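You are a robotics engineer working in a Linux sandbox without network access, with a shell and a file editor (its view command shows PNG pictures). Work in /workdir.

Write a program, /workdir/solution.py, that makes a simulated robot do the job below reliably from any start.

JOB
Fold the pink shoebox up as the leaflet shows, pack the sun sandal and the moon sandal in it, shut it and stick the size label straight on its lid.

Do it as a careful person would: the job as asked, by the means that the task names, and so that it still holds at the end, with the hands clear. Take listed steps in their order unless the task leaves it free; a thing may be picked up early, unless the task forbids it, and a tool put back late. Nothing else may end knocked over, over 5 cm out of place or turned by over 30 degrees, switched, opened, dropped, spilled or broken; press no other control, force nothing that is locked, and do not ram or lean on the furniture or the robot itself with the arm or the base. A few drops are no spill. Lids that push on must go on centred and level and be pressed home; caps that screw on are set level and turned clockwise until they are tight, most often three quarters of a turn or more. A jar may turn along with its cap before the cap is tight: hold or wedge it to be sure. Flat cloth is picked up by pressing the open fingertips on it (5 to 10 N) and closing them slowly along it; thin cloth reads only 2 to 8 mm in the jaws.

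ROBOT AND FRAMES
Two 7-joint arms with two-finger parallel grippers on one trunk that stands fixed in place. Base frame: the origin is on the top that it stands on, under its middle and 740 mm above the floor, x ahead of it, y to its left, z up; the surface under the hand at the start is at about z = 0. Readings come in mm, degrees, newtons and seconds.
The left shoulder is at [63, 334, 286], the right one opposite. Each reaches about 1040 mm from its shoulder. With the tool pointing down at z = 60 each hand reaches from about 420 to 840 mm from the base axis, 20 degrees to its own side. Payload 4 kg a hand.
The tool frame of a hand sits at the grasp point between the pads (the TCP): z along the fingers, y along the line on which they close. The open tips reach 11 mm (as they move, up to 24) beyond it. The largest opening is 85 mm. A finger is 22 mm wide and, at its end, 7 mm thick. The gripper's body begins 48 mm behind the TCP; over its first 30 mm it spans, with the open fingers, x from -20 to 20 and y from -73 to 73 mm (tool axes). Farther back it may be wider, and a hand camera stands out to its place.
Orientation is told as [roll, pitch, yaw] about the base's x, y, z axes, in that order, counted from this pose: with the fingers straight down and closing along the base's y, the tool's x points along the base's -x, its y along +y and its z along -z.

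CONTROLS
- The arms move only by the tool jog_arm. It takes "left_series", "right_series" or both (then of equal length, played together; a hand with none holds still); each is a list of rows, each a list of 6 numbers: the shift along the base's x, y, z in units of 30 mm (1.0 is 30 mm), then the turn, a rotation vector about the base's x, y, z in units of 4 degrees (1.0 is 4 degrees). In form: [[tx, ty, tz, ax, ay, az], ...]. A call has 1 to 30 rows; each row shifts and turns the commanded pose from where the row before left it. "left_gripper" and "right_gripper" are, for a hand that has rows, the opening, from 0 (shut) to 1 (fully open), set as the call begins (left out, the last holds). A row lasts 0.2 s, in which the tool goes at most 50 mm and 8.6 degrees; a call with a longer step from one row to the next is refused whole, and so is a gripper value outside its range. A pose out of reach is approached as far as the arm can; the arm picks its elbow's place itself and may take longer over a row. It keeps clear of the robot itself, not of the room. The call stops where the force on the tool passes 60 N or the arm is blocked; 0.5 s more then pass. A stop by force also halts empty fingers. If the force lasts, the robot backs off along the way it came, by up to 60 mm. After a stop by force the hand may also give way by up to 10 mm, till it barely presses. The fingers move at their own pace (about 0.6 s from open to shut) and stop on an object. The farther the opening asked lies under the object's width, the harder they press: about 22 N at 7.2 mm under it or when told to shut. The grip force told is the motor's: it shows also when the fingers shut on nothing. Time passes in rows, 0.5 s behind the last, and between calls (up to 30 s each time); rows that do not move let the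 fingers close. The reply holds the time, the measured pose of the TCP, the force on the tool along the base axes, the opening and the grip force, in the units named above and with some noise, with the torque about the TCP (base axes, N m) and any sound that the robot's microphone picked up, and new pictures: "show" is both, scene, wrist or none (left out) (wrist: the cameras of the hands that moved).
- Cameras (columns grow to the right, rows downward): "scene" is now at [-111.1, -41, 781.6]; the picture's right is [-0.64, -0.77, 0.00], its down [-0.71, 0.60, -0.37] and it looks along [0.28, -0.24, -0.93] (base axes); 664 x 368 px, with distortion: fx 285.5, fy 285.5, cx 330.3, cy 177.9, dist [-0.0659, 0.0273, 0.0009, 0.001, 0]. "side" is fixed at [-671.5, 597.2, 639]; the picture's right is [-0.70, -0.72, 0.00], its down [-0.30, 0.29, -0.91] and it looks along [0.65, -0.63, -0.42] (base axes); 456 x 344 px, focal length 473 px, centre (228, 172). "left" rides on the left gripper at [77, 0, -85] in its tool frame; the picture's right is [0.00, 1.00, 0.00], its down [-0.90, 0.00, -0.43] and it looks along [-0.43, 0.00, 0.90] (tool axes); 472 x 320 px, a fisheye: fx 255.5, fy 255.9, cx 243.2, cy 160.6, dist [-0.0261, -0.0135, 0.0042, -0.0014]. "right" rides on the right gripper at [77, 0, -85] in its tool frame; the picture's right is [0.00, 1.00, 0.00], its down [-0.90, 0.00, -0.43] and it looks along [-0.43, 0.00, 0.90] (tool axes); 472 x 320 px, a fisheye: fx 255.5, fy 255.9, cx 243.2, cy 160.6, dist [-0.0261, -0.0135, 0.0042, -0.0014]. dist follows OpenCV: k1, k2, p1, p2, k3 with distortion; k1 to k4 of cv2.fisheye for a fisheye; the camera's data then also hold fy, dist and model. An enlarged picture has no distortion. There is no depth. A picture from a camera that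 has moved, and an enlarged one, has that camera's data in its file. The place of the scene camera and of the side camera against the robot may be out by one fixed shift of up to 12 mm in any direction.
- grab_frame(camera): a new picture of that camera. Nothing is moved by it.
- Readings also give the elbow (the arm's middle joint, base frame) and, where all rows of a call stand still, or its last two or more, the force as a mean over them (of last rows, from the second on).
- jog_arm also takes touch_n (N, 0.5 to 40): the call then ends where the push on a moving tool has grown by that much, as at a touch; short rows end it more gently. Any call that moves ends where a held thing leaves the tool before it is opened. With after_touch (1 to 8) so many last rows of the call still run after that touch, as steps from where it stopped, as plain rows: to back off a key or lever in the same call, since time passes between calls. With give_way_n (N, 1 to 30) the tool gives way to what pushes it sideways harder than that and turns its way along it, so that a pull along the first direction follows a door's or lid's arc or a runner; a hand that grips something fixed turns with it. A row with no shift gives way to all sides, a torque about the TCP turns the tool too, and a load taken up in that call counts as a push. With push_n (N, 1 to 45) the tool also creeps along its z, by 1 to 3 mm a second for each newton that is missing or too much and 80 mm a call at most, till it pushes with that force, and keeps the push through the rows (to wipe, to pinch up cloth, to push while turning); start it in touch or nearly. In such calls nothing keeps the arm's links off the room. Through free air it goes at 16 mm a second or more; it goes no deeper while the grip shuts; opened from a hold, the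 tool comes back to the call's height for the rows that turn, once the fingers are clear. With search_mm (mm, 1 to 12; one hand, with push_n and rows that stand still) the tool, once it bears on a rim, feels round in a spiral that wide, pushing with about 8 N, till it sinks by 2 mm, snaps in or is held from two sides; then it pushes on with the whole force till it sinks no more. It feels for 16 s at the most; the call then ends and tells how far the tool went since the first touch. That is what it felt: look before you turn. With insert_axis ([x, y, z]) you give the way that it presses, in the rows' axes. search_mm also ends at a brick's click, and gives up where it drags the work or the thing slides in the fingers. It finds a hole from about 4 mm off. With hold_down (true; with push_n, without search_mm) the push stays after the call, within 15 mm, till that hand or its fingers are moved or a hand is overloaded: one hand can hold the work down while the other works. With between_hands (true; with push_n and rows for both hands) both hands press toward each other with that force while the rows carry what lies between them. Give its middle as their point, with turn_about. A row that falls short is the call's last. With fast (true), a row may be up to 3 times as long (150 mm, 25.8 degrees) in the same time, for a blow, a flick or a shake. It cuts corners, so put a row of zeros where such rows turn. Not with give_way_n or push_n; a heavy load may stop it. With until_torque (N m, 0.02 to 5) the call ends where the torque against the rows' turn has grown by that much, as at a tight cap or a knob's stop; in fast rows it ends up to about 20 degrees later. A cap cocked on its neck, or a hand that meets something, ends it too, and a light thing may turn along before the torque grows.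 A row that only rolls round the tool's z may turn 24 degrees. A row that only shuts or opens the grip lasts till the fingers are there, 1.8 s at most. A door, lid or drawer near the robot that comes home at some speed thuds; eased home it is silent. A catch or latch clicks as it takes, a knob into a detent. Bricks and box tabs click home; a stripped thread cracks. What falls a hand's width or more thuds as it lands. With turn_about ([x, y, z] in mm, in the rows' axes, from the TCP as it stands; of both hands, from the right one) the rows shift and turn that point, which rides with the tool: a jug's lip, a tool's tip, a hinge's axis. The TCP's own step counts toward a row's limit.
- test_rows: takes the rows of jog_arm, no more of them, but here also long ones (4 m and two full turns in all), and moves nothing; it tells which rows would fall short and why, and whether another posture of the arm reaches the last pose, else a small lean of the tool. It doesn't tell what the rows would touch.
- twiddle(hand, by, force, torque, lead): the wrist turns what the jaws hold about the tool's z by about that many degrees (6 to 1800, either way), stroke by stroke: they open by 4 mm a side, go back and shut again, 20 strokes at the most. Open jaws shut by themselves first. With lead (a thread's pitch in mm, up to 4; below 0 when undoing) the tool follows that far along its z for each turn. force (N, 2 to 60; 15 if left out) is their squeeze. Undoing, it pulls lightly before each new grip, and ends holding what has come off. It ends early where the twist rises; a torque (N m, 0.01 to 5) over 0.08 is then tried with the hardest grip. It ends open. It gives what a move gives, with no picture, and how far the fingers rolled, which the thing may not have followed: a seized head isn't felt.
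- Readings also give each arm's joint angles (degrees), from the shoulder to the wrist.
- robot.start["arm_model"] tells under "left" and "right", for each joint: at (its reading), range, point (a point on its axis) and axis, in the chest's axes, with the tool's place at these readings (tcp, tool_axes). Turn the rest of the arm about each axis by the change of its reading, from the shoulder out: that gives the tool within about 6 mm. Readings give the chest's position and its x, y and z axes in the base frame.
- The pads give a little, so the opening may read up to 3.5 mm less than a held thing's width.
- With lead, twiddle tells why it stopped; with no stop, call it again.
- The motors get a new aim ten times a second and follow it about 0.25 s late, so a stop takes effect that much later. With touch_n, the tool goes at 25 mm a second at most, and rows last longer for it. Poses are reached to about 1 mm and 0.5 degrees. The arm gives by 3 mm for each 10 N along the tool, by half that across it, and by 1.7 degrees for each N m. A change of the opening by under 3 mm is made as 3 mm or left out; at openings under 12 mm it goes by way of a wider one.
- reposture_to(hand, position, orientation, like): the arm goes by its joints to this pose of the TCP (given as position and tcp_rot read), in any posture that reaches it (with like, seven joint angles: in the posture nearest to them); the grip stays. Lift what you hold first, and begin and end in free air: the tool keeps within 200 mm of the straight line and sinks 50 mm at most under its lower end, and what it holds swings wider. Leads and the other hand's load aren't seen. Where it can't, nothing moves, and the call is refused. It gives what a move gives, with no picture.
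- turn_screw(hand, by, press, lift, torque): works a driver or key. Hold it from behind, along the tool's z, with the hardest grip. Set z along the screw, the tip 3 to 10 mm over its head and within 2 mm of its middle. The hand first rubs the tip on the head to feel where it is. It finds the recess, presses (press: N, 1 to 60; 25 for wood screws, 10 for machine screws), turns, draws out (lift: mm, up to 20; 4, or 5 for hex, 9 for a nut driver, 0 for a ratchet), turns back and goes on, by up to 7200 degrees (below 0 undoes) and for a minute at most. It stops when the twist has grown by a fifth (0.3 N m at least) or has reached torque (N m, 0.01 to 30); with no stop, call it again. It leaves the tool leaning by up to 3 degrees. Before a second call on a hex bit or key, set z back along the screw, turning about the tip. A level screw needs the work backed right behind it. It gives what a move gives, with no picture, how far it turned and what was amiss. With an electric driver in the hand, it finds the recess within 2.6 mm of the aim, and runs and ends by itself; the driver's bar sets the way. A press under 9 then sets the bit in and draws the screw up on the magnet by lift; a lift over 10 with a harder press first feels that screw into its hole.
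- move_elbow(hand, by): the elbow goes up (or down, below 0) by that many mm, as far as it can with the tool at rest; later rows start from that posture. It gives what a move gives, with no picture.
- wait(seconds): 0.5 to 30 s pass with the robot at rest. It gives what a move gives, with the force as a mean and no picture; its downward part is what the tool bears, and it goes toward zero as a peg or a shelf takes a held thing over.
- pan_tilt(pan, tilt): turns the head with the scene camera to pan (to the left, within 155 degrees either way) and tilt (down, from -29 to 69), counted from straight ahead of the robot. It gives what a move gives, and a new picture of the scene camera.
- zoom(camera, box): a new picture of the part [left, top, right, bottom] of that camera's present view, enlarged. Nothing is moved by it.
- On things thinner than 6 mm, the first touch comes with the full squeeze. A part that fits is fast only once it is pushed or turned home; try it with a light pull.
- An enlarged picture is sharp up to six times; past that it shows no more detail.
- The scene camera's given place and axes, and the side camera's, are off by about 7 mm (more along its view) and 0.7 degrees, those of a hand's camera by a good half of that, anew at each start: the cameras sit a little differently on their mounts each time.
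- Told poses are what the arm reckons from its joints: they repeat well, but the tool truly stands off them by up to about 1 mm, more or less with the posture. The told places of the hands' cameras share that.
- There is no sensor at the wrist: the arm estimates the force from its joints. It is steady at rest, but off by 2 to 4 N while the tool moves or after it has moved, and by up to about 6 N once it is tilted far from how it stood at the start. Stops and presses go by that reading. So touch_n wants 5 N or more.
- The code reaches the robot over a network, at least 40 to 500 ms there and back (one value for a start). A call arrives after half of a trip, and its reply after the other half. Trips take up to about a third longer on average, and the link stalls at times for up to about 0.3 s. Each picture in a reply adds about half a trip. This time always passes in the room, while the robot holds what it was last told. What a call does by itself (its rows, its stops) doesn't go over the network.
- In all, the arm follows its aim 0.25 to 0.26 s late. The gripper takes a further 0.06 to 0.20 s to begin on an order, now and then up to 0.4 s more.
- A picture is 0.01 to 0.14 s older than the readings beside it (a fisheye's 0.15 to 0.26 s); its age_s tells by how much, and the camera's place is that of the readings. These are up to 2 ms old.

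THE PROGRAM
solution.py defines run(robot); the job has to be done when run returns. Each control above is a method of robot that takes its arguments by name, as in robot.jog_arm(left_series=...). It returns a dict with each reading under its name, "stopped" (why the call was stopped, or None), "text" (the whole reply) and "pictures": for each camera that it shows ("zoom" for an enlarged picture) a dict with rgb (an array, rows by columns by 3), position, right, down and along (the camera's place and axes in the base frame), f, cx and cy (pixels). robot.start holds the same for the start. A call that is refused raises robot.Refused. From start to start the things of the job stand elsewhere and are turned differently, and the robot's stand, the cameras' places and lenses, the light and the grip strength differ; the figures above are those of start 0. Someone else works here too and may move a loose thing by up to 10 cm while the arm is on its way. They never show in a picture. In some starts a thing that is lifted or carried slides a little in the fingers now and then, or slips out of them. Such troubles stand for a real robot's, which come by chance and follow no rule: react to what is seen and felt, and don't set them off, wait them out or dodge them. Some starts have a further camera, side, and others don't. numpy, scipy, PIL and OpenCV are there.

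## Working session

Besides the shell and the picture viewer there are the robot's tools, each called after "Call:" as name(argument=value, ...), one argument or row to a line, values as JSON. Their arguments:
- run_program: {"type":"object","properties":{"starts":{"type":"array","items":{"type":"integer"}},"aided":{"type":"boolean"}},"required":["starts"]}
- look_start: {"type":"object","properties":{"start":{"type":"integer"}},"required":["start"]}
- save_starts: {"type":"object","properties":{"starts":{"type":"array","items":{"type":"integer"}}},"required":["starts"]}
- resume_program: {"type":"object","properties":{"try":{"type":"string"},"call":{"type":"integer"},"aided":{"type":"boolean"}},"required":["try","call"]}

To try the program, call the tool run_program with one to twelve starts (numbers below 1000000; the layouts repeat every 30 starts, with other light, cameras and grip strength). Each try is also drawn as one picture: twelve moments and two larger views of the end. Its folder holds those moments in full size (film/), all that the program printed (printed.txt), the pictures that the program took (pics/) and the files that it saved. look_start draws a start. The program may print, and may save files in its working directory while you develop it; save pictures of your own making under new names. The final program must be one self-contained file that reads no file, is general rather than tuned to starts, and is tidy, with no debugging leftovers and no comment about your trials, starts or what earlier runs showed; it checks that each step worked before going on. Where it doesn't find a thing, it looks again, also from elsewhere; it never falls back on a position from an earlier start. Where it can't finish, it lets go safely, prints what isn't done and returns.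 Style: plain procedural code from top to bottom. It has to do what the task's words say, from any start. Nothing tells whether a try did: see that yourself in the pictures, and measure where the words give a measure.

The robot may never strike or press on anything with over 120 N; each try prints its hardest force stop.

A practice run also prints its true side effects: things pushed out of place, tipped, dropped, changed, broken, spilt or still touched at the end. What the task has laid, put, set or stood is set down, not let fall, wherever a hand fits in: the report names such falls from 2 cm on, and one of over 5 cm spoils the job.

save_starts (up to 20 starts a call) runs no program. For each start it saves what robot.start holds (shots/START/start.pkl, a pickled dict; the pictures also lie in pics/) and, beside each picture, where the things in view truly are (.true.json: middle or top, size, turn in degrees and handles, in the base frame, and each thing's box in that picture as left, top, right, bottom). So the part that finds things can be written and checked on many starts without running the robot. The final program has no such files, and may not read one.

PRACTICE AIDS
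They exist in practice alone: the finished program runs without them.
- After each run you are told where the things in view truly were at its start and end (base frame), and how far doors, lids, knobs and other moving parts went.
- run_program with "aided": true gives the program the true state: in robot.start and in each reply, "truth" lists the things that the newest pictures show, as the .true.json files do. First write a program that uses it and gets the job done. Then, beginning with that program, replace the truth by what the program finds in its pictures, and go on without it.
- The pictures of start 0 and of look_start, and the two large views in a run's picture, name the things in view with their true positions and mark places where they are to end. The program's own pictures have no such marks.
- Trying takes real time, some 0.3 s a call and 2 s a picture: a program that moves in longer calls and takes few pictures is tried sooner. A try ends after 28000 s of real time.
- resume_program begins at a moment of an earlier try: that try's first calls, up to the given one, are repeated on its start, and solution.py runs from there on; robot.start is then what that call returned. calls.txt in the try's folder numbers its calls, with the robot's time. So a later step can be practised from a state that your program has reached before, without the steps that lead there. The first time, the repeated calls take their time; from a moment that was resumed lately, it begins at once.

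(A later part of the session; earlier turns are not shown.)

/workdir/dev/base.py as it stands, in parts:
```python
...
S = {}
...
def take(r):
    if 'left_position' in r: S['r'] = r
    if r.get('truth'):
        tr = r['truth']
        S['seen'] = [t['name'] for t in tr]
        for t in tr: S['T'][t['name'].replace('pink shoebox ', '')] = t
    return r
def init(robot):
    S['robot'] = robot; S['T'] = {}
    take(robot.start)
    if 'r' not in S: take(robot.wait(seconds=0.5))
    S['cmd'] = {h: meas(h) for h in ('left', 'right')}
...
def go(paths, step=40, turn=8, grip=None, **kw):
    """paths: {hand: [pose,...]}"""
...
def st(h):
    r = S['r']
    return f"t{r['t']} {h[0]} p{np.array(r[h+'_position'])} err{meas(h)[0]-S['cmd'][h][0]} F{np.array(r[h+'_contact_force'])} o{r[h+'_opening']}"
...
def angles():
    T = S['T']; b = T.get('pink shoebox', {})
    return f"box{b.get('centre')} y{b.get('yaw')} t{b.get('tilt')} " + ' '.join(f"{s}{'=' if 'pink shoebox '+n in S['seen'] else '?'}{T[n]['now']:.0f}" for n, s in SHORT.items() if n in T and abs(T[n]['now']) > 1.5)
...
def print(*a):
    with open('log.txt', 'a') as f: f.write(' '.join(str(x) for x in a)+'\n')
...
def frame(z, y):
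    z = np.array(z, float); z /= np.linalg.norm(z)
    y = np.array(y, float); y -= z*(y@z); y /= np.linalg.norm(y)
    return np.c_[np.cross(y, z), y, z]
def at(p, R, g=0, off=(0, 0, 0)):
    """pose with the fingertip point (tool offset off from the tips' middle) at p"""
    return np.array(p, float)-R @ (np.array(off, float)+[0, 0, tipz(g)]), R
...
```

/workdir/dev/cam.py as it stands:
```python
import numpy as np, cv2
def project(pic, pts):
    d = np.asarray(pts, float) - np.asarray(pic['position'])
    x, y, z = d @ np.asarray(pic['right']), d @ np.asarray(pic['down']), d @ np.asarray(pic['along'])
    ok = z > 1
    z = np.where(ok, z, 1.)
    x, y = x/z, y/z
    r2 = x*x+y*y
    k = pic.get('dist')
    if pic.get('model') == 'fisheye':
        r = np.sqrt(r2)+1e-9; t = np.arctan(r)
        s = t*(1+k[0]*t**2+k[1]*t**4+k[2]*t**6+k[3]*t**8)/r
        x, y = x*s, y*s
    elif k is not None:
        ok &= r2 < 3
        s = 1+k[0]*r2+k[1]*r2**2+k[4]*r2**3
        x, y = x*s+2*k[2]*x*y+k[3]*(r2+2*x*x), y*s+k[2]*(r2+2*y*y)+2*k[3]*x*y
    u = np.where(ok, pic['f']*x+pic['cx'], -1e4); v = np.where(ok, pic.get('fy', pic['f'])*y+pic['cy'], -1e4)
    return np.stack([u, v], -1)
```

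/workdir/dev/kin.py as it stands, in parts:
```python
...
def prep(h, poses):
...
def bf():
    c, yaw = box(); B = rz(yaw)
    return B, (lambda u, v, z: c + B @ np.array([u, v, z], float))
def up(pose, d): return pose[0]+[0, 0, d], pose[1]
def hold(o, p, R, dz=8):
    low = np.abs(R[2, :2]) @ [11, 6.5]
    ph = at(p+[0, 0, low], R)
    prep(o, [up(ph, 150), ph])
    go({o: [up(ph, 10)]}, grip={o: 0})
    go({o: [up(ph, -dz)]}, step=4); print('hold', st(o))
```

```bash
cd /workdir; ls dev runs; cat dev/base.py; cat mk.sh last.sh
```

```text
dev:
base.py
cam.py
e1.py
kin.py
maps.py

runs:
003_start4
004_start4
005_start4
006_start19
007_start19
008_start19
009_start19
010_start19
011_start19
012_start19
013_start19
014_start19
015_start3
import json, time
import numpy as np
import cv2
from PIL import Image
from scipy.spatial.transform import Rotation as Rot
np.set_printoptions(precision=1, suppress=True, linewidth=200)
R0 = np.diag([-1., 1., -1.])
S = {}
def rz(a): return Rot.from_euler('z', a, degrees=True).as_matrix()
def rot(axis, a):
    axis = np.array(axis, float)
    return Rot.from_rotvec(axis/np.linalg.norm(axis)*np.radians(a)).as_matrix()
def meas(h):
    r = S['r']
    return np.array(r[h+'_position'], float), Rot.from_euler('xyz', r[h+'_tcp_rot'], degrees=True).as_matrix() @ R0
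def take(r):
    if 'left_position' in r: S['r'] = r
    if r.get('truth'):
        tr = r['truth']
        S['seen'] = [t['name'] for t in tr]
        for t in tr: S['T'][t['name'].replace('pink shoebox ', '')] = t
    return r
def init(robot):
    S['robot'] = robot; S['T'] = {}
    take(robot.start)
    if 'r' not in S: take(robot.wait(seconds=0.5))
    S['cmd'] = {h: meas(h) for h in ('left', 'right')}
def rows_for(a, b, n):
    d = (b[0]-a[0])/30/n
    w = np.degrees(Rot.from_matrix(b[1] @ a[1].T).as_rotvec())/4/n
    return [list(map(float, np.r_[d, w]))]*n
def nrows(a, b, step, turn):
    return max(1, int(np.ceil(max(np.linalg.norm(b[0]-a[0])/step, np.degrees(Rot.from_matrix(b[1] @ a[1].T).magnitude())/turn))))
def go(paths, step=40, turn=8, grip=None, **kw):
    """paths: {hand: [pose,...]}"""
    rows = {h: [] for h in paths}; ends = []
    cur = {h: S['cmd'][h] for h in paths}
    for i in range(max(len(p) for p in paths.values())):
        nx = {h: paths[h][min(i, len(paths[h])-1)] for h in paths}
        nx = {h: (np.array(p[0], float), p[1]) for h, p in nx.items()}
        n = max(nrows(cur[h], nx[h], step, turn) for h in paths)
        for h in paths: rows[h] += rows_for(cur[h], nx[h], n)
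        cur = nx; ends.append(len(rows[h]))
    N = len(next(iter(rows.values())))
    for k in range(0, N, 30):
        a = {h+'_series': rows[h][k:k+30] for h in paths}
        if grip and k == 0:
            for h in grip: a[h+'_gripper'] = grip[h]/85
        r = take(S['robot'].jog_arm(**a, **kw))
        if r['stopped']:
            print('STOP', r['stopped'][:90])
            for h in paths: S['cmd'][h] = meas(h)
            if 'held thing left' in r['stopped']:
                row = k+int(r['stopped'].split('row ')[1].split()[0].strip(':'))
                i = int(np.searchsorted(ends, row))
                return go({h: p[min(i, len(p)-1):] for h, p in paths.items()}, step, turn, None, **kw)
            return r
    S['cmd'].update(cur)
    return r
def mv(h, p, R=None, g=None, **kw):
    return go({h: [(p, S['cmd'][h][1] if R is None else R)]}, grip=None if g is None else {h: g}, **kw)
def st(h):
    r = S['r']
    return f"t{r['t']} {h[0]} p{np.array(r[h+'_position'])} err{meas(h)[0]-S['cmd'][h][0]} F{np.array(r[h+'_contact_force'])} o{r[h+'_opening']}"
def box():
    t = S['T']['pink shoebox']
    return np.array([t['centre'][0], t['centre'][1], 0.]), t['yaw']
SHORT = {'front wall':'F','back wall':'B','left front ear':'lfe','right front ear':'rfe','left back ear':'lbe','right back ear':'rbe','left outer wall':'lo','left wall top':'lt','left inner wall':'li','right outer wall':'ro','right wall top':'rt','right inner wall':'ri','lid':'lid','left lid wing':'lw','right lid wing':'rw','tuck flap':'tk'}
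def angles():
    T = S['T']; b = T.get('pink shoebox', {})
    return f"box{b.get('centre')} y{b.get('yaw')} t{b.get('tilt')} " + ' '.join(f"{s}{'=' if 'pink shoebox '+n in S['seen'] else '?'}{T[n]['now']:.0f}" for n, s in SHORT.items() if n in T and abs(T[n]['now']) > 1.5)
def snap(cam, name, box=None):
    r = take(S['robot'].zoom(camera=cam, box=box) if box else S['robot'].grab_frame(camera=cam))
    p = r['pictures']['zoom' if box else cam]
    Image.fromarray(p['rgb']).save(name+'.png')
    return p
def print(*a):
    with open('log.txt', 'a') as f: f.write(' '.join(str(x) for x in a)+'\n')
def tipz(g): return np.sqrt(57.5**2-(g/2-5.7)**2)-33.0
def frame(z, y):
    z = np.array(z, float); z /= np.linalg.norm(z)
    y = np.array(y, float); y -= z*(y@z); y /= np.linalg.norm(y)
    return np.c_[np.cross(y, z), y, z]
def at(p, R, g=0, off=(0, 0, 0)):
    """pose with the fingertip point (tool offset off from the tips' middle) at p"""
    return np.array(p, float)-R @ (np.array(off, float)+[0, 0, tipz(g)]), R
def repo(h, pose, like=None):
    e = Rot.from_matrix(pose[1] @ R0.T).as_euler('xyz', degrees=True)
    kw = {} if like is None else {'like': like}
    r = take(S['robot'].reposture_to(hand=h, position=list(map(float, pose[0])), orientation=list(map(float, e)), **kw))
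    S['cmd'][h] = (np.array(pose[0], float), pose[1])
    return r
def look_at(p):
    d = np.array(p, float)-[-100, 0, 790]
    return take(S['robot'].pan_tilt(pan=float(np.degrees(np.arctan2(d[1], d[0]))), tilt=float(min(69, np.degrees(np.arctan2(-d[2], np.hypot(d[0], d[1])))))))
def zoom_at(cam, p, rad, name):
    pic = S['pic_'+cam]
    uv = project(pic, np.array(p, float)); k = rad*pic['f']/np.linalg.norm(np.array(p)-pic['position'])
    H, W = pic['rgb'].shape[:2]
    return snap(cam, name, [int(max(0, uv[0]-k)), int(max(0, uv[1]-k)), int(min(W, uv[0]+k)), int(min(H, uv[1]+k))])
#!/bin/bash
cd /workdir; cat dev/cam.py dev/base.py dev/kin.py "$@" > solution.py
#!/bin/bash
d=$(ls -d /workdir/runs/* | sort -V | tail -${1:-1}); for x in $d; do echo $x; cat $x/log.txt; tail -8 $x/printed.txt 2>/dev/null; done
```

```bash
cd /workdir; cat dev/kin.py; cat dev/cam.py; cat dev/e1.py; cat mont.py; ls runs/015*; ls runs/015*/pics; cat runs/015*/log.txt
```

```text
SIDE = {'left': 1, 'right': -1}
SHOULDER = {'left': np.array([60., 330., 285.7]), 'right': np.array([60., -330., 285.7])}
UPPER, FORE, HAND = 420.8, 314.4, 309.5
QMAX = np.array([175., 126, 175, 145, 175, 117, 175])
def rzs(a):
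    c, s, o = np.cos(a), np.sin(a), np.zeros_like(a)
    return np.stack([c, -s, o, s, c, o, o, o, o+1], -1).reshape(np.shape(a)+(3, 3))
def rys(a):
    c, s, o = np.cos(a), np.sin(a), np.zeros_like(a)
    return np.stack([c, o, s, o, o+1, o, -s, o, c], -1).reshape(np.shape(a)+(3, 3))
def wrap(a): return (a+180) % 360-180
def ik(h, p, R, q3=0., flip=1):
    s = SIDE[h]
    w = p-HAND*R[..., 2]-SHOULDER[h]
    d = np.linalg.norm(w, axis=-1)
    q4 = np.arccos(np.clip((d*d-UPPER**2-FORE**2)/(2*UPPER*FORE), -1, 1))
    a3 = s*np.radians(q3)+0*q4
    x, y, z = FORE*np.sin(q4)*np.cos(a3), FORE*np.sin(q4)*np.sin(a3), UPPER+FORE*np.cos(q4)
    q2 = np.arccos(np.clip(w[..., 2]/np.hypot(x, z), -1, 1))-np.arctan2(x, z)
    a1 = np.arctan2(w[..., 1], w[..., 0])-np.arctan2(y, x*np.cos(q2)+z*np.sin(q2))
    M = np.swapaxes(rzs(a1) @ rys(q2) @ rzs(a3) @ rys(q4), -1, -2) @ R @ np.diag([-1., -1, 1])
    q6 = flip*np.arccos(np.clip(M[..., 2, 2], -1, 1))
    a5 = np.arctan2(flip*M[..., 1, 2], flip*M[..., 0, 2])
    a7 = np.arctan2(flip*M[..., 2, 1], -flip*M[..., 2, 0])
    return wrap(np.degrees(np.stack([-s*a1, q2, s*a3, q4, s*a5, q6, s*a7], -1)))
def joints(h): return np.array(S['r'][h+'_joint angles'])
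def prep(h, poses):
    p = np.array([a[0] for a in poses]); R = np.array([a[1] for a in poses])
    best = None
    for q3 in (0, 30, -30):
        for f in (1, -1):
            q = ik(h, p, R, q3, f); q2 = ik(h, p, R, q3, -f)
            for i in range(1, len(q)):
                if np.abs(wrap(q2[i]-q[i-1])).sum() < np.abs(wrap(q[i]-q[i-1])).sum(): q[i] = q2[i]
                q[i] = q[i-1]+wrap(q[i]-q[i-1])
            m = (QMAX-np.abs(q))[:, [4, 6]].min()-abs(q3)*0.5
            if best is None or m > best[0]: best = m, q
    print('prep', h, best[0].round(), best[1][0], np.abs(best[1]).max(0))
    r = repo(h, poses[0], list(map(float, best[1][0]))); print('  got', joints(h), st(h))
def bf():
    c, yaw = box(); B = rz(yaw)
    return B, (lambda u, v, z: c + B @ np.array([u, v, z], float))
def up(pose, d): return pose[0]+[0, 0, d], pose[1]
def hold(o, p, R, dz=8):
    low = np.abs(R[2, :2]) @ [11, 6.5]
    ph = at(p+[0, 0, low], R)
    prep(o, [up(ph, 150), ph])
    go({o: [up(ph, 10)]}, grip={o: 0})
    go({o: [up(ph, -dz)]}, step=4); print('hold', st(o))
import numpy as np, cv2
def project(pic, pts):
    d = np.asarray(pts, float) - np.asarray(pic['position'])
    x, y, z = d @ np.asarray(pic['right']), d @ np.asarray(pic['down']), d @ np.asarray(pic['along'])
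    ok = z > 1
    z = np.where(ok, z, 1.)
    x, y = x/z, y/z
    r2 = x*x+y*y
    k = pic.get('dist')
    if pic.get('model') == 'fisheye':
        r = np.sqrt(r2)+1e-9; t = np.arctan(r)
        s = t*(1+k[0]*t**2+k[1]*t**4+k[2]*t**6+k[3]*t**8)/r
        x, y = x*s, y*s
    elif k is not None:
        ok &= r2 < 3
        s = 1+k[0]*r2+k[1]*r2**2+k[4]*r2**3
        x, y = x*s+2*k[2]*x*y+k[3]*(r2+2*x*x), y*s+k[2]*(r2+2*y*y)+2*k[3]*x*y
    u = np.where(ok, pic['f']*x+pic['cx'], -1e4); v = np.where(ok, pic.get('fy', pic['f'])*y+pic['cy'], -1e4)
    return np.stack([u, v], -1)
def run(robot):
    init(robot)
    h = 'right'; o = 'left'
    B, P = bf()
    hold(o, P(0, -30, 2), frame([0, 0, -1], B @ [0, -1, 0]))
    off = (0, 6.5, 0)
    R = frame([0, 0, -1], B @ [0, -1, 0])
    def arc(a, r=57.): return at(P(0, 245.7+r*np.cos(np.radians(a)), r*np.sin(np.radians(a))-1), R, 0, off)
    prep(h, [up(arc(0, 70), 100)])
    go({h: [up(arc(0, 70), 8)]}, grip={h: 0}, show='both')
    go({h: [arc(0, 68), arc(0, 61)]}); print(st(h))
    go({h: [arc(0), arc(0)]+[arc(x, 57-x/30) for x in np.linspace(0, 100, 11)[1:]]}); print(st(h), angles())
    go({h: [S['cmd'][h]]*10}); print(angles())
    go({h: [arc(100, 90), arc(45, 120)]}, show='both'); print('off', angles())
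    B, P = bf()
    R = frame(B @ [0, -1, -1], B @ [-1, 0, 0]); print('cam', R[:, 0])
    if R[2, 0] < 0: R = R @ rz(180)
    go({o: [up(S['cmd'][o], 60)]})
    hold(o, P(-140, -30, 2), frame(B @ [0.7, 0, -1], B @ [0, 1, 0]), 4)
    def pt(v, z): return at(P(0, v, z), R, 0, (11, 0, 0))
    prep(h, [pt(310, 120)])
    go({h: [pt(310, 19), pt(265, 19)]}, step=20); print(st(h), angles())
    for v, z in ((245, 45), (200, 55), (150, 50), (110, 42)):
        go({h: [pt(v, z)]}, step=20); print(v, z, st(h), angles())
    snap('side', 's1')
    def arc(a, r=58): return pt(60+r*np.cos(np.radians(a)), r*np.sin(np.radians(a)))
    b = 40
    for a in (90, 120, 138):
        go({h: [arc(x) for x in np.linspace(b, a, 6)[1:]]+[arc(a)]*15}, show='both'); print(a, st(h), angles())
        go({h: [arc(x) for x in np.linspace(a, 50, 12)[1:]]+[pt(170, 20), pt(220, 20)]}, step=15); print('back', st(h), angles())
        take(robot.wait(seconds=3)); print(angles())
        snap('side', 's2%d' % a)
        if a < 138: go({h: [arc(40)]}, step=20)
#!/usr/bin/env python3
import sys,glob,os
from PIL import Image, ImageDraw
# mont.py cols scale files...  (names relative to the latest run unless they exist)
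cols=int(sys.argv[1]); sc=float(sys.argv[2])
last=sorted(glob.glob('/workdir/runs/*'),key=lambda s:int(os.path.basename(s).split('_')[0]))[-1]
fs=[]
for a in sys.argv[3:]:
    fs+= [a] if os.path.isfile(a) else sorted(glob.glob(f'{last}/{a}.png'))
ims=[Image.open(f).convert('RGB') for f in fs]
ims=[i.resize((int(i.width*sc),int(i.height*sc)),Image.LANCZOS) for i in ims]
w=max(i.width for i in ims);h=max(i.height for i in ims)
M=Image.new('RGB',(w*cols,h*((len(ims)+cols-1)//cols)))
for k,i in enumerate(ims):
    ImageDraw.Draw(i).text((3,3),fs[k].replace('/workdir/','').replace('runs/','')[:-4],fill=(255,255,0)); M.paste(i,(w*(k%cols),h*(k//cols)))
M.save('/workdir/pics/a.png'); print(M.size)
calls.txt
film
film.png
log.txt
pics
printed.txt
s1.png
s2120.png
s2138.png
s290.png
solution.py
000_left.json
000_left.png
000_right.json
000_right.png
000_scene.json
000_scene.png
000_side.json
000_side.png
006_right.json
006_right.png
006_scene.json
006_scene.png
011_right.json
011_right.png
011_scene.json
011_scene.png
025_side.json
025_side.png
026_right.json
026_right.png
026_scene.json
026_scene.png
030_side.json
030_side.png
032_right.json
032_right.png
032_scene.json
032_scene.png
036_side.json
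036_side.png
038_right.json
038_right.png
038_scene.json
038_scene.png
042_side.json
042_side.png
prep left 39.0 [ -37.2   11.2    0.   121.3    0.    47.4 -135.8] [ 37.2  33.    0.  131.4   0.   47.4 135.8]
  got [ -37.1   11.3    0.3  121.2   -0.1   47.6 -135.5] t2.4 l p[310.  519.3 176.4] err[ 0.3 -0.5  0.2] F[0.  1.  0.5] o85.2
hold t5.4 l p[310.5 520.2  25.4] err[0.8 0.4 7.2] F[-1.9 -1.1 16.5] o0.0
prep right 72.0 [ 50.8  44.2 -30.   81.6  23.6  60.5  87.5] [50.8 44.2 30.  81.6 23.6 60.5 87.5]
  got [ 50.6  45.3 -30.5  80.7  24.2  60.6  87.4] t8.6 r p[266.7 170.3 122.9] err[-0.   0.1 -0.3] F[ 0.4  1.1 -1.9] o85.2
t11.5 r p[267.7 178.9  24.8] err[-0.1 -0.2  1.6] F[ 1.4 -3.8  1.9] o0.0
t14.6 r p[275.9 248.6  75.3] err[-0.5 -0.3 -0.8] F[ 0.  -1.1 -0.5] o0.0 box[306.0, 490.0, 1.0] y173.0 t0 
box[306.0, 490.0, 1.0] y173.0 t0 
off box[306.0, 490.0, 1.0] y173.0 t0 
cam [0.1 0.7 0.7]
prep left 156.0 [-14.5  48.2   0.   67.2  12.2  97.5  19.5] [14.5 60.3  0.  72.1 12.3 97.5 19.5]
  got [-14.7  48.2  -0.2  67.4  12.5  97.4  19.1] t28.5 l p[462.1 501.1 177.5] err[-0.3  0.1 -0.6] F[-0.3 -1.9 -0.1] o0.0
hold t31.5 l p[462.7 500.7  27.7] err[ 0.3 -0.3  3.6] F[-1.9 -0.4  7.4] o0.0
prep right 142.0 [ 34.5  34.7 -30.  129.1  10.4 -21.1  18.2] [ 34.5  34.7  30.  129.1  10.4  21.1  18.2]
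  got [ 34.1  35.7 -30.  128.4  11.1 -21.1  18.4] t36.2 r p[265.4 157.3 129.9] err[ 0.2 -0.3  0.6] F[-0.4  0.8 -5.7] o0.0
t38.6 r p[270.1 202.1  28.5] err[-0.6 -0.2  0.2] F[ 1.3  0.6 -4.7] o0.0 box[306.0, 490.0, 1.0] y173.0 t0 
245 45 t39.7 r p[272.8 221.7  54.7] err[-0.3 -0.4  0.4] F[ 2.9 -0.4 -6.2] o0.0 box[306.0, 490.0, 1.0] y173.0 t0 
200 55 t40.9 r p[278.2 266.5  64.3] err[-0.4 -0.3 -0. ] F[ 0.4 -2.8 -6. ] o0.0 box[306.0, 490.0, 1.0] y173.0 t0 
150 50 t42.2 r p[284.4 316.1  59.6] err[-0.3 -0.3  0.3] F[ 0.2 -0.6 -4.9] o0.0 box[306.0, 490.0, 1.0] y173.0 t0 
110 42 t43.5 r p[288.8 355.9  51.1] err[-0.8 -0.2 -0.2] F[ 0.8  0.1 -4.3] o0.0 box[306.0, 490.0, 1.0] y173.0 t0 
90 t48.4 r p[295.1 405.8  67.6] err[-0.6  0.1  0.3] F[ 1.6 -1.8 -4.3] o0.0 box[306.0, 490.0, 1.0] y173.0 t0 
back t53.3 r p[276.2 246.9  29.1] err[ 0.  -0.  -0.2] F[ 0.9  1.7 -2.6] o0.0 box[306.0, 490.0, 1.0] y173.0 t0 
box[306.0, 490.0, 1.0] y173.0 t0 
120 t63.9 r p[298.3 434.4  59.5] err[-0.9 -0.1 -0.1] F[-1.2  0.  -4. ] o0.0 box[306.0, 490.0, 1.0] y173.0 t0 
back t68.9 r p[275.4 246.5  29.5] err[-0.8 -0.4  0.2] F[ 0.2 -1.2 -5.7] o0.0 box[306.0, 490.0, 1.0] y173.0 t0 
box[306.0, 490.0, 1.0] y173.0 t0 
138 t79.3 r p[299.8 448.7  48. ] err[-1.1  0.2 -0.2] F[ 2.2 -0.8 -4.9] o0.0 box[306.0, 490.0, 1.0] y173.0 t0 
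back t84.3 r p[275.2 247.   29.4] err[-1.   0.1  0.1] F[-0.3  0.4 -5.3] o0.0 box[306.0, 490.0, 1.0] y173.0 t0 
box[306.0, 490.0, 1.0] y173.0 t0 
```

```bash
cd /workdir; ./mont.py 2 1.5 runs/015_start3/pics/006_right.png runs/015_start3/pics/011_right.png runs/015_start3/pics/006_scene.png; cat runs/015*/calls.txt | head -14; python3 -c "
import json
for t in json.load(open('shots/3/pics/000_scene.true.json')) if 0 else []: print(t)
"; ls shots/3 shots/3/pics
```

```text
(1992, 1104)
1 2.4 s reposture_to
2 3.8 s jog_arm
3 5.4 s jog_arm
4 8.6 s reposture_to
5 10.3 s jog_arm
6 11.5 s jog_arm
7 14.6 s jog_arm
8 17.2 s jog_arm
9 18.7 s jog_arm
10 19.8 s jog_arm
11 28.5 s reposture_to
12 30.1 s jog_arm
13 31.5 s jog_arm
14 36.2 s reposture_to
shots/3:
pics
start.pkl

shots/3/pics:
000_left.json
000_left.png
000_left.true.json
000_right.json
000_right.png
000_right.true.json
000_scene.json
000_scene.png
000_scene.true.json
000_side.json
000_side.png
000_side.true.json
```

View /workdir/pics/a.png

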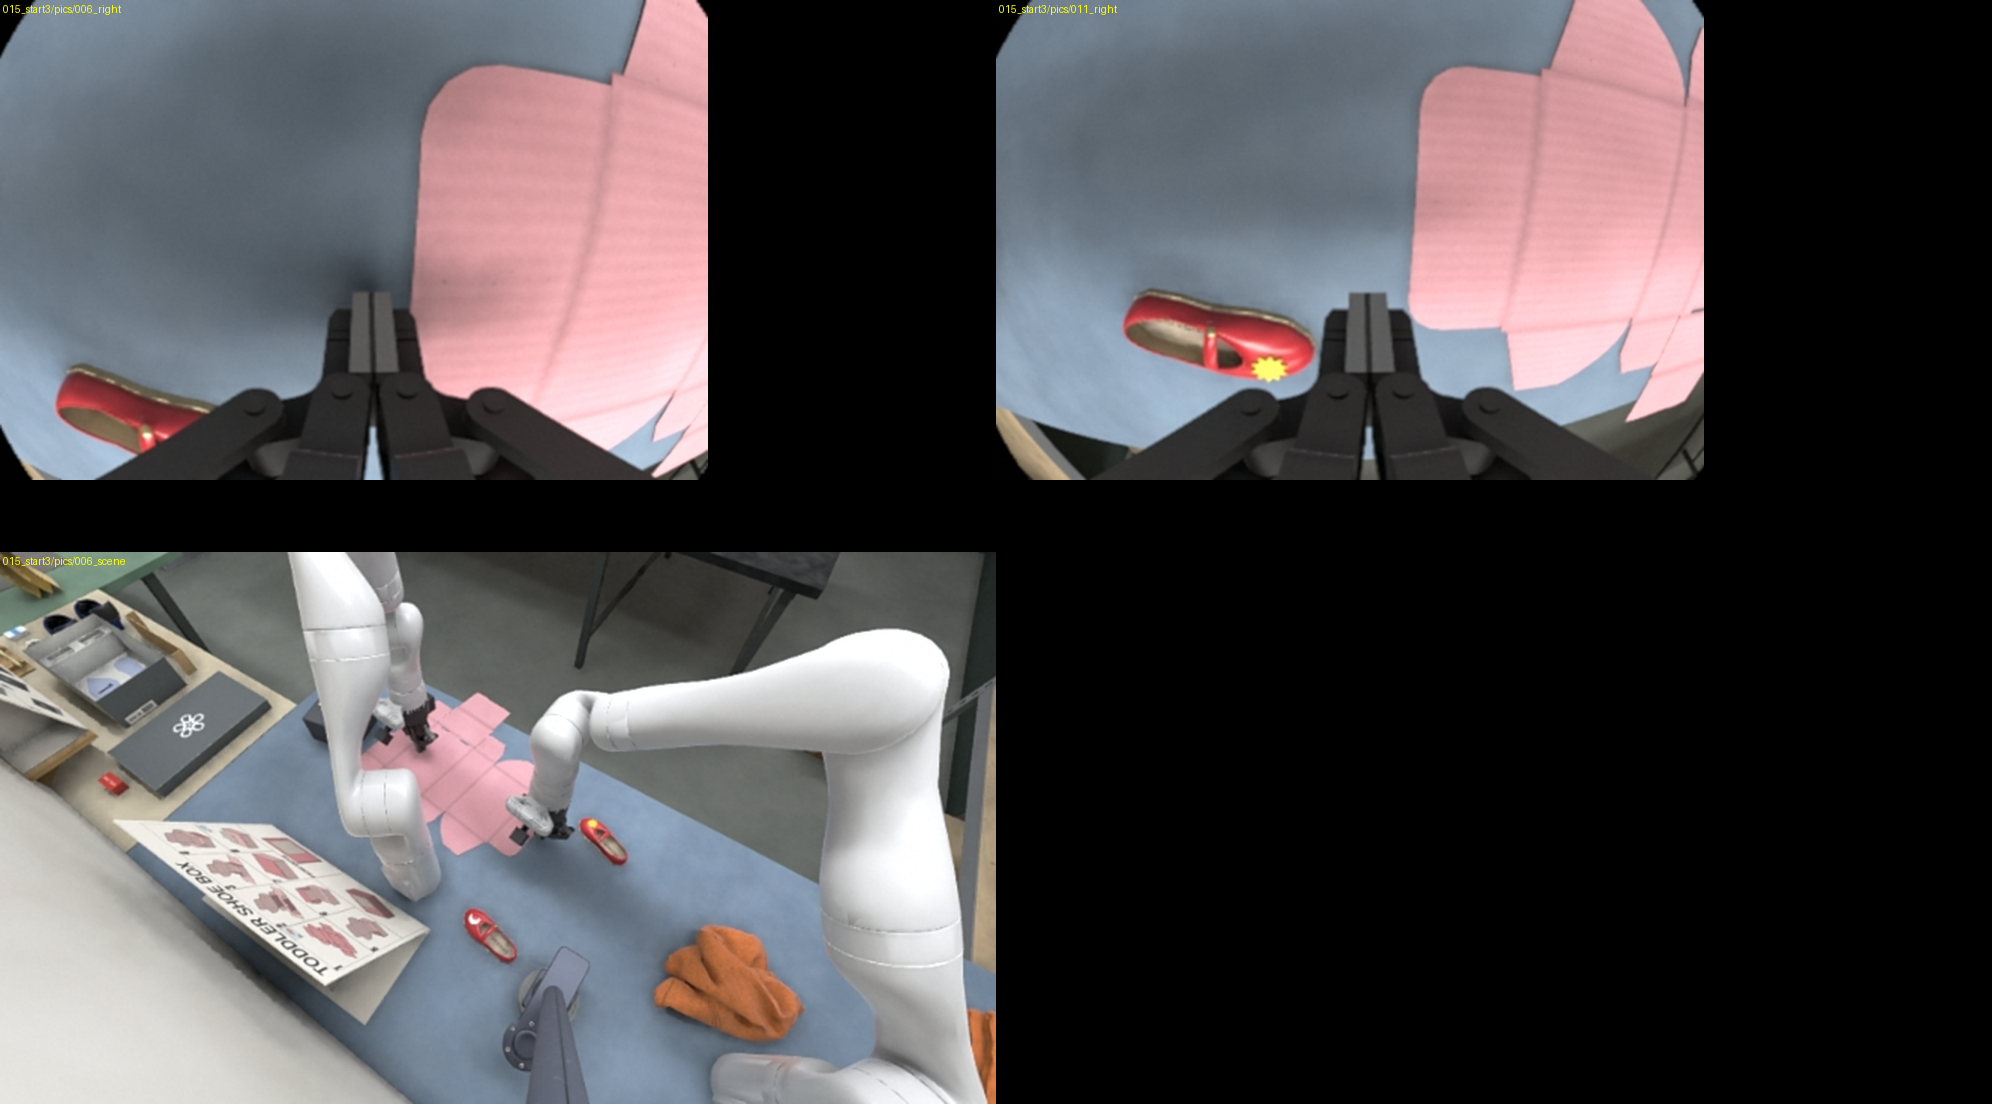

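```bash
cd /workdir; python3 -c "
import json
d=json.load(open('shots/3/pics/000_scene.true.json'))
d=d if isinstance(d,list) else d.get('things',d)
for t in d:
    if 'shoebox' in t['name']: print({k:v for k,v in t.items() if k not in ('box','pixels')})
" | cut -c1-330; cat dev/maps.py
```

```text
{'name': 'pink shoebox', 'centre': [306.0, 490.0, 1.0], 'size': [176.0, 120.0, 2.0], 'yaw': 173.0, 'tilt': 0, 'foot_top_z': [0.0, 2.0]}
{'name': 'pink shoebox inside', 'top': [305.0, 486.0, 2.0], 'size': [137.0, 94.0], 'yaw': 173.0}
{'name': 'pink shoebox right front ear', 'centre': [206.0, 596.0, 1.0], 'handles': [[185.0, 595.0, 1.0]], 'moves': 'turns', 'axis': [0.13, 0.99, 0.0], 'pivot': [233.0, 595.0, 1.0], 'now': -0.0, 'shut_open': [90.0, 0.0]}
{'name': 'pink shoebox right wall top', 'centre': [148.0, 510.0, 1.0], 'moves': 'turns', 'axis': [0.13, 0.99, 0.0], 'pivot': [151.0, 510.0, 1.0], 'now': 0.0, 'shut_open': [90.0, 0.0]}
{'name': 'pink shoebox right outer wall', 'centre': [185.0, 506.0, 1.0], 'moves': 'turns', 'axis': [0.13, 0.99, 0.0], 'pivot': [218.0, 501.0, 1.0], 'now': -0.0, 'shut_open': [90.0, 0.0]}
{'name': 'pink shoebox right inner wall', 'centre': [113.0, 515.0, 1.0], 'handles': [[87.0, 518.0, 1.0]], 'moves': 'turns', 'axis': [0.13, 0.99, 0.0], 'pivot': [146.0, 510.0, 1.0], 'now': 0.0, 'shut_open': [90.0, 0.0]}
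{'name': 'pink shoebox front wall', 'centre': [318.0, 583.0, 1.0], 'moves': 'turns', 'axis': [0.99, -0.13, 0.0], 'pivot': [314.0, 549.0, 1.0], 'now': 0.0, 'shut_open': [90.0, 0.0]}
{'name': 'pink shoebox tuck flap', 'centre': [271.0, 216.0, 1.0], 'handles': [[268.0, 193.0, 1.0]], 'moves': 'turns', 'axis': [-0.99, 0.13, 0.0], 'pivot': [275.0, 246.0, 1.0], 'now': -0.0, 'shut_open': [90.0, 0.0]}
{'name': 'pink shoebox left lid wing', 'centre': [387.0, 290.0, 1.0], 'handles': [[411.0, 275.0, 1.0]], 'moves': 'turns', 'axis': [-0.13, -0.99, 0.0], 'pivot': [362.0, 295.0, 1.0], 'now': 0.0, 'shut_open': [90.0, 0.0]}
{'name': 'pink shoebox right back ear', 'centre': [182.0, 413.0, 1.0], 'handles': [[162.0, 419.0, 1.0]], 'moves': 'turns', 'axis': [0.13, 0.99, 0.0], 'pivot': [209.0, 407.0, 1.0], 'now': 0.0, 'shut_open': [90.0, 0.0]}
{'name': 'pink shoebox lid', 'centre': [282.0, 304.0, 1.0], 'moves': 'turns', 'axis': [-0.99, 0.13, 0.0], 'pivot': [290.0, 363.0, 1.0], 'now': 0.0, 'shut_open': [90.0, 0.0]}
{'name': 'pink shoebox left front ear', 'centre': [430.0, 567.0, 1.0], 'handles': [[450.0, 560.0, 1.0]], 'moves': 'turns', 'axis': [-0.13, -0.99, 0.0], 'pivot': [403.0, 573.0, 1.0], 'now': -0.0, 'shut_open': [90.0, 0.0]}
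import pickle,json,glob,sys
sys.path.insert(0,'dev')
from cam import *
from PIL import Image
res=4.
xs=np.arange(1000,-400,-res); ys=np.arange(1000,-1000,-res)
G=np.stack(list(np.meshgrid(xs,ys,indexing='ij'))+[np.zeros((len(xs),len(ys)))],-1)
def px(p): return (int((1000-p[1])/res),int((1000-p[0])/res))
out=[]
for s in map(int,sys.argv[1:]):
    d=pickle.load(open(f'shots/{s}/start.pkl','rb'))
    im=np.zeros(G.shape,np.uint8)
    for c in ['side','left','right','scene']:
        p=d['pictures'][c]; uv=project(p,G).astype(np.float32)
        w=cv2.remap(p['rgb'],uv[...,0],uv[...,1],cv2.INTER_LINEAR)
        m=w.sum(2)>0; im[m]=w[m]
    th={}
    for f in glob.glob(f'shots/{s}/pics/*.true.json'):
        for t in json.load(open(f))['things']: th[t['name']]=t
    for n,t in th.items():
        if 'size' in t and 'centre' in t:
            a=np.radians(t['yaw']);R=np.array([[np.cos(a),-np.sin(a)],[np.sin(a),np.cos(a)]])
            q=[px(np.array(t['centre'][:2])+R@(np.array(k)*t['size'][:2])/2) for k in [(1,1),(1,-1),(-1,-1),(-1,1)]]
            cv2.polylines(im,[np.array(q)],True,(255,255,0),1)
    for y in (330,-330):
        for r in (46,243,734): cv2.circle(im,px((60,y)),int(r/res),(0,255,0) if y>0 else (0,255,255),1)
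    cv2.putText(im,str(s),(5,20),0,0.7,(255,255,255),2)
    out.append(im)
while len(out)%4: out.append(out[0]*0)
Image.fromarray(np.vstack([np.hstack(out[i:i+4]) for i in range(0,len(out),4)])).save('pics/a.png')
```

```bash
cd /workdir; cat > dev/e1.py <<'EOF'
def trial(h, name, L, din, dup, n, per=2, first=6):
    T = S['T'][name]; pv = np.array(T['pivot']); pv[2] = 0
    ax = np.array(T['axis']); out = np.array(T['centre'])-pv; out[2] = 0; out -= ax*(out@ax); out /= np.linalg.norm(out)
    R = frame([0, 0, -1], -out); off = (0, 6.5, 0)
    def pt(r, z): return at(pv+out*r+[0, 0, z], R, 0, off)
    if Rot.from_matrix(S['cmd'][h][1].T@R).magnitude() > 0.5 or np.linalg.norm(S['cmd'][h][0]-pt(L, 0)[0]) > 150: prep(h, [pt(L+8, 100)])
    go({h: [pt(L+8, 8)]}, grip={h: 0})
    go({h: [pt(L+8, -1), pt(L-first, -1)]}, step=5, show='wrist'); print(name, 'din', din, 'dup', dup, st(h), angles())
    for k in range(0, n, per):
        ps = []
        for j in range(k+1, k+per+1):
            z = -1+dup*j; ps.append(pt(np.sqrt(L*L-z*z)-first-din*j, z))
        go({h: ps}, show='wrist'); print('  z', z, 'exp', round(np.degrees(np.arcsin(z/L))), 'now', S['T'][name]['now'], S['T'][name]['pivot'], st(h))
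        if z > 6 and S['T'][name]['now'] < 1: break
    go({h: [(S['cmd'][h][0]+out*30, R)]}, show='wrist'); print('  off', S['T'][name]['now'])
    return S['T'][name]['now'] > 3
def run(robot):
    init(robot)
    h = 'right'; o = 'left'
    if trial(h, 'tuck flap', 62, 3, 2, 8): return
    take(robot.grab_frame(camera='scene'))
    B, P = bf()
    hold(o, P(0, 150, 2), frame(B @ [0, 0.4, -1], B @ [1, 0, 0]), 2)
    if trial(h, 'tuck flap', 62, 1, 2, 8, first=3): return
    go({o: [up(S['cmd'][o], -4)]}); print(st(o))
    if trial(h, 'tuck flap', 62, 0.5, 2, 8, first=2): return
EOF
./mk.sh dev/e1.py
```

```text
(no output)
```

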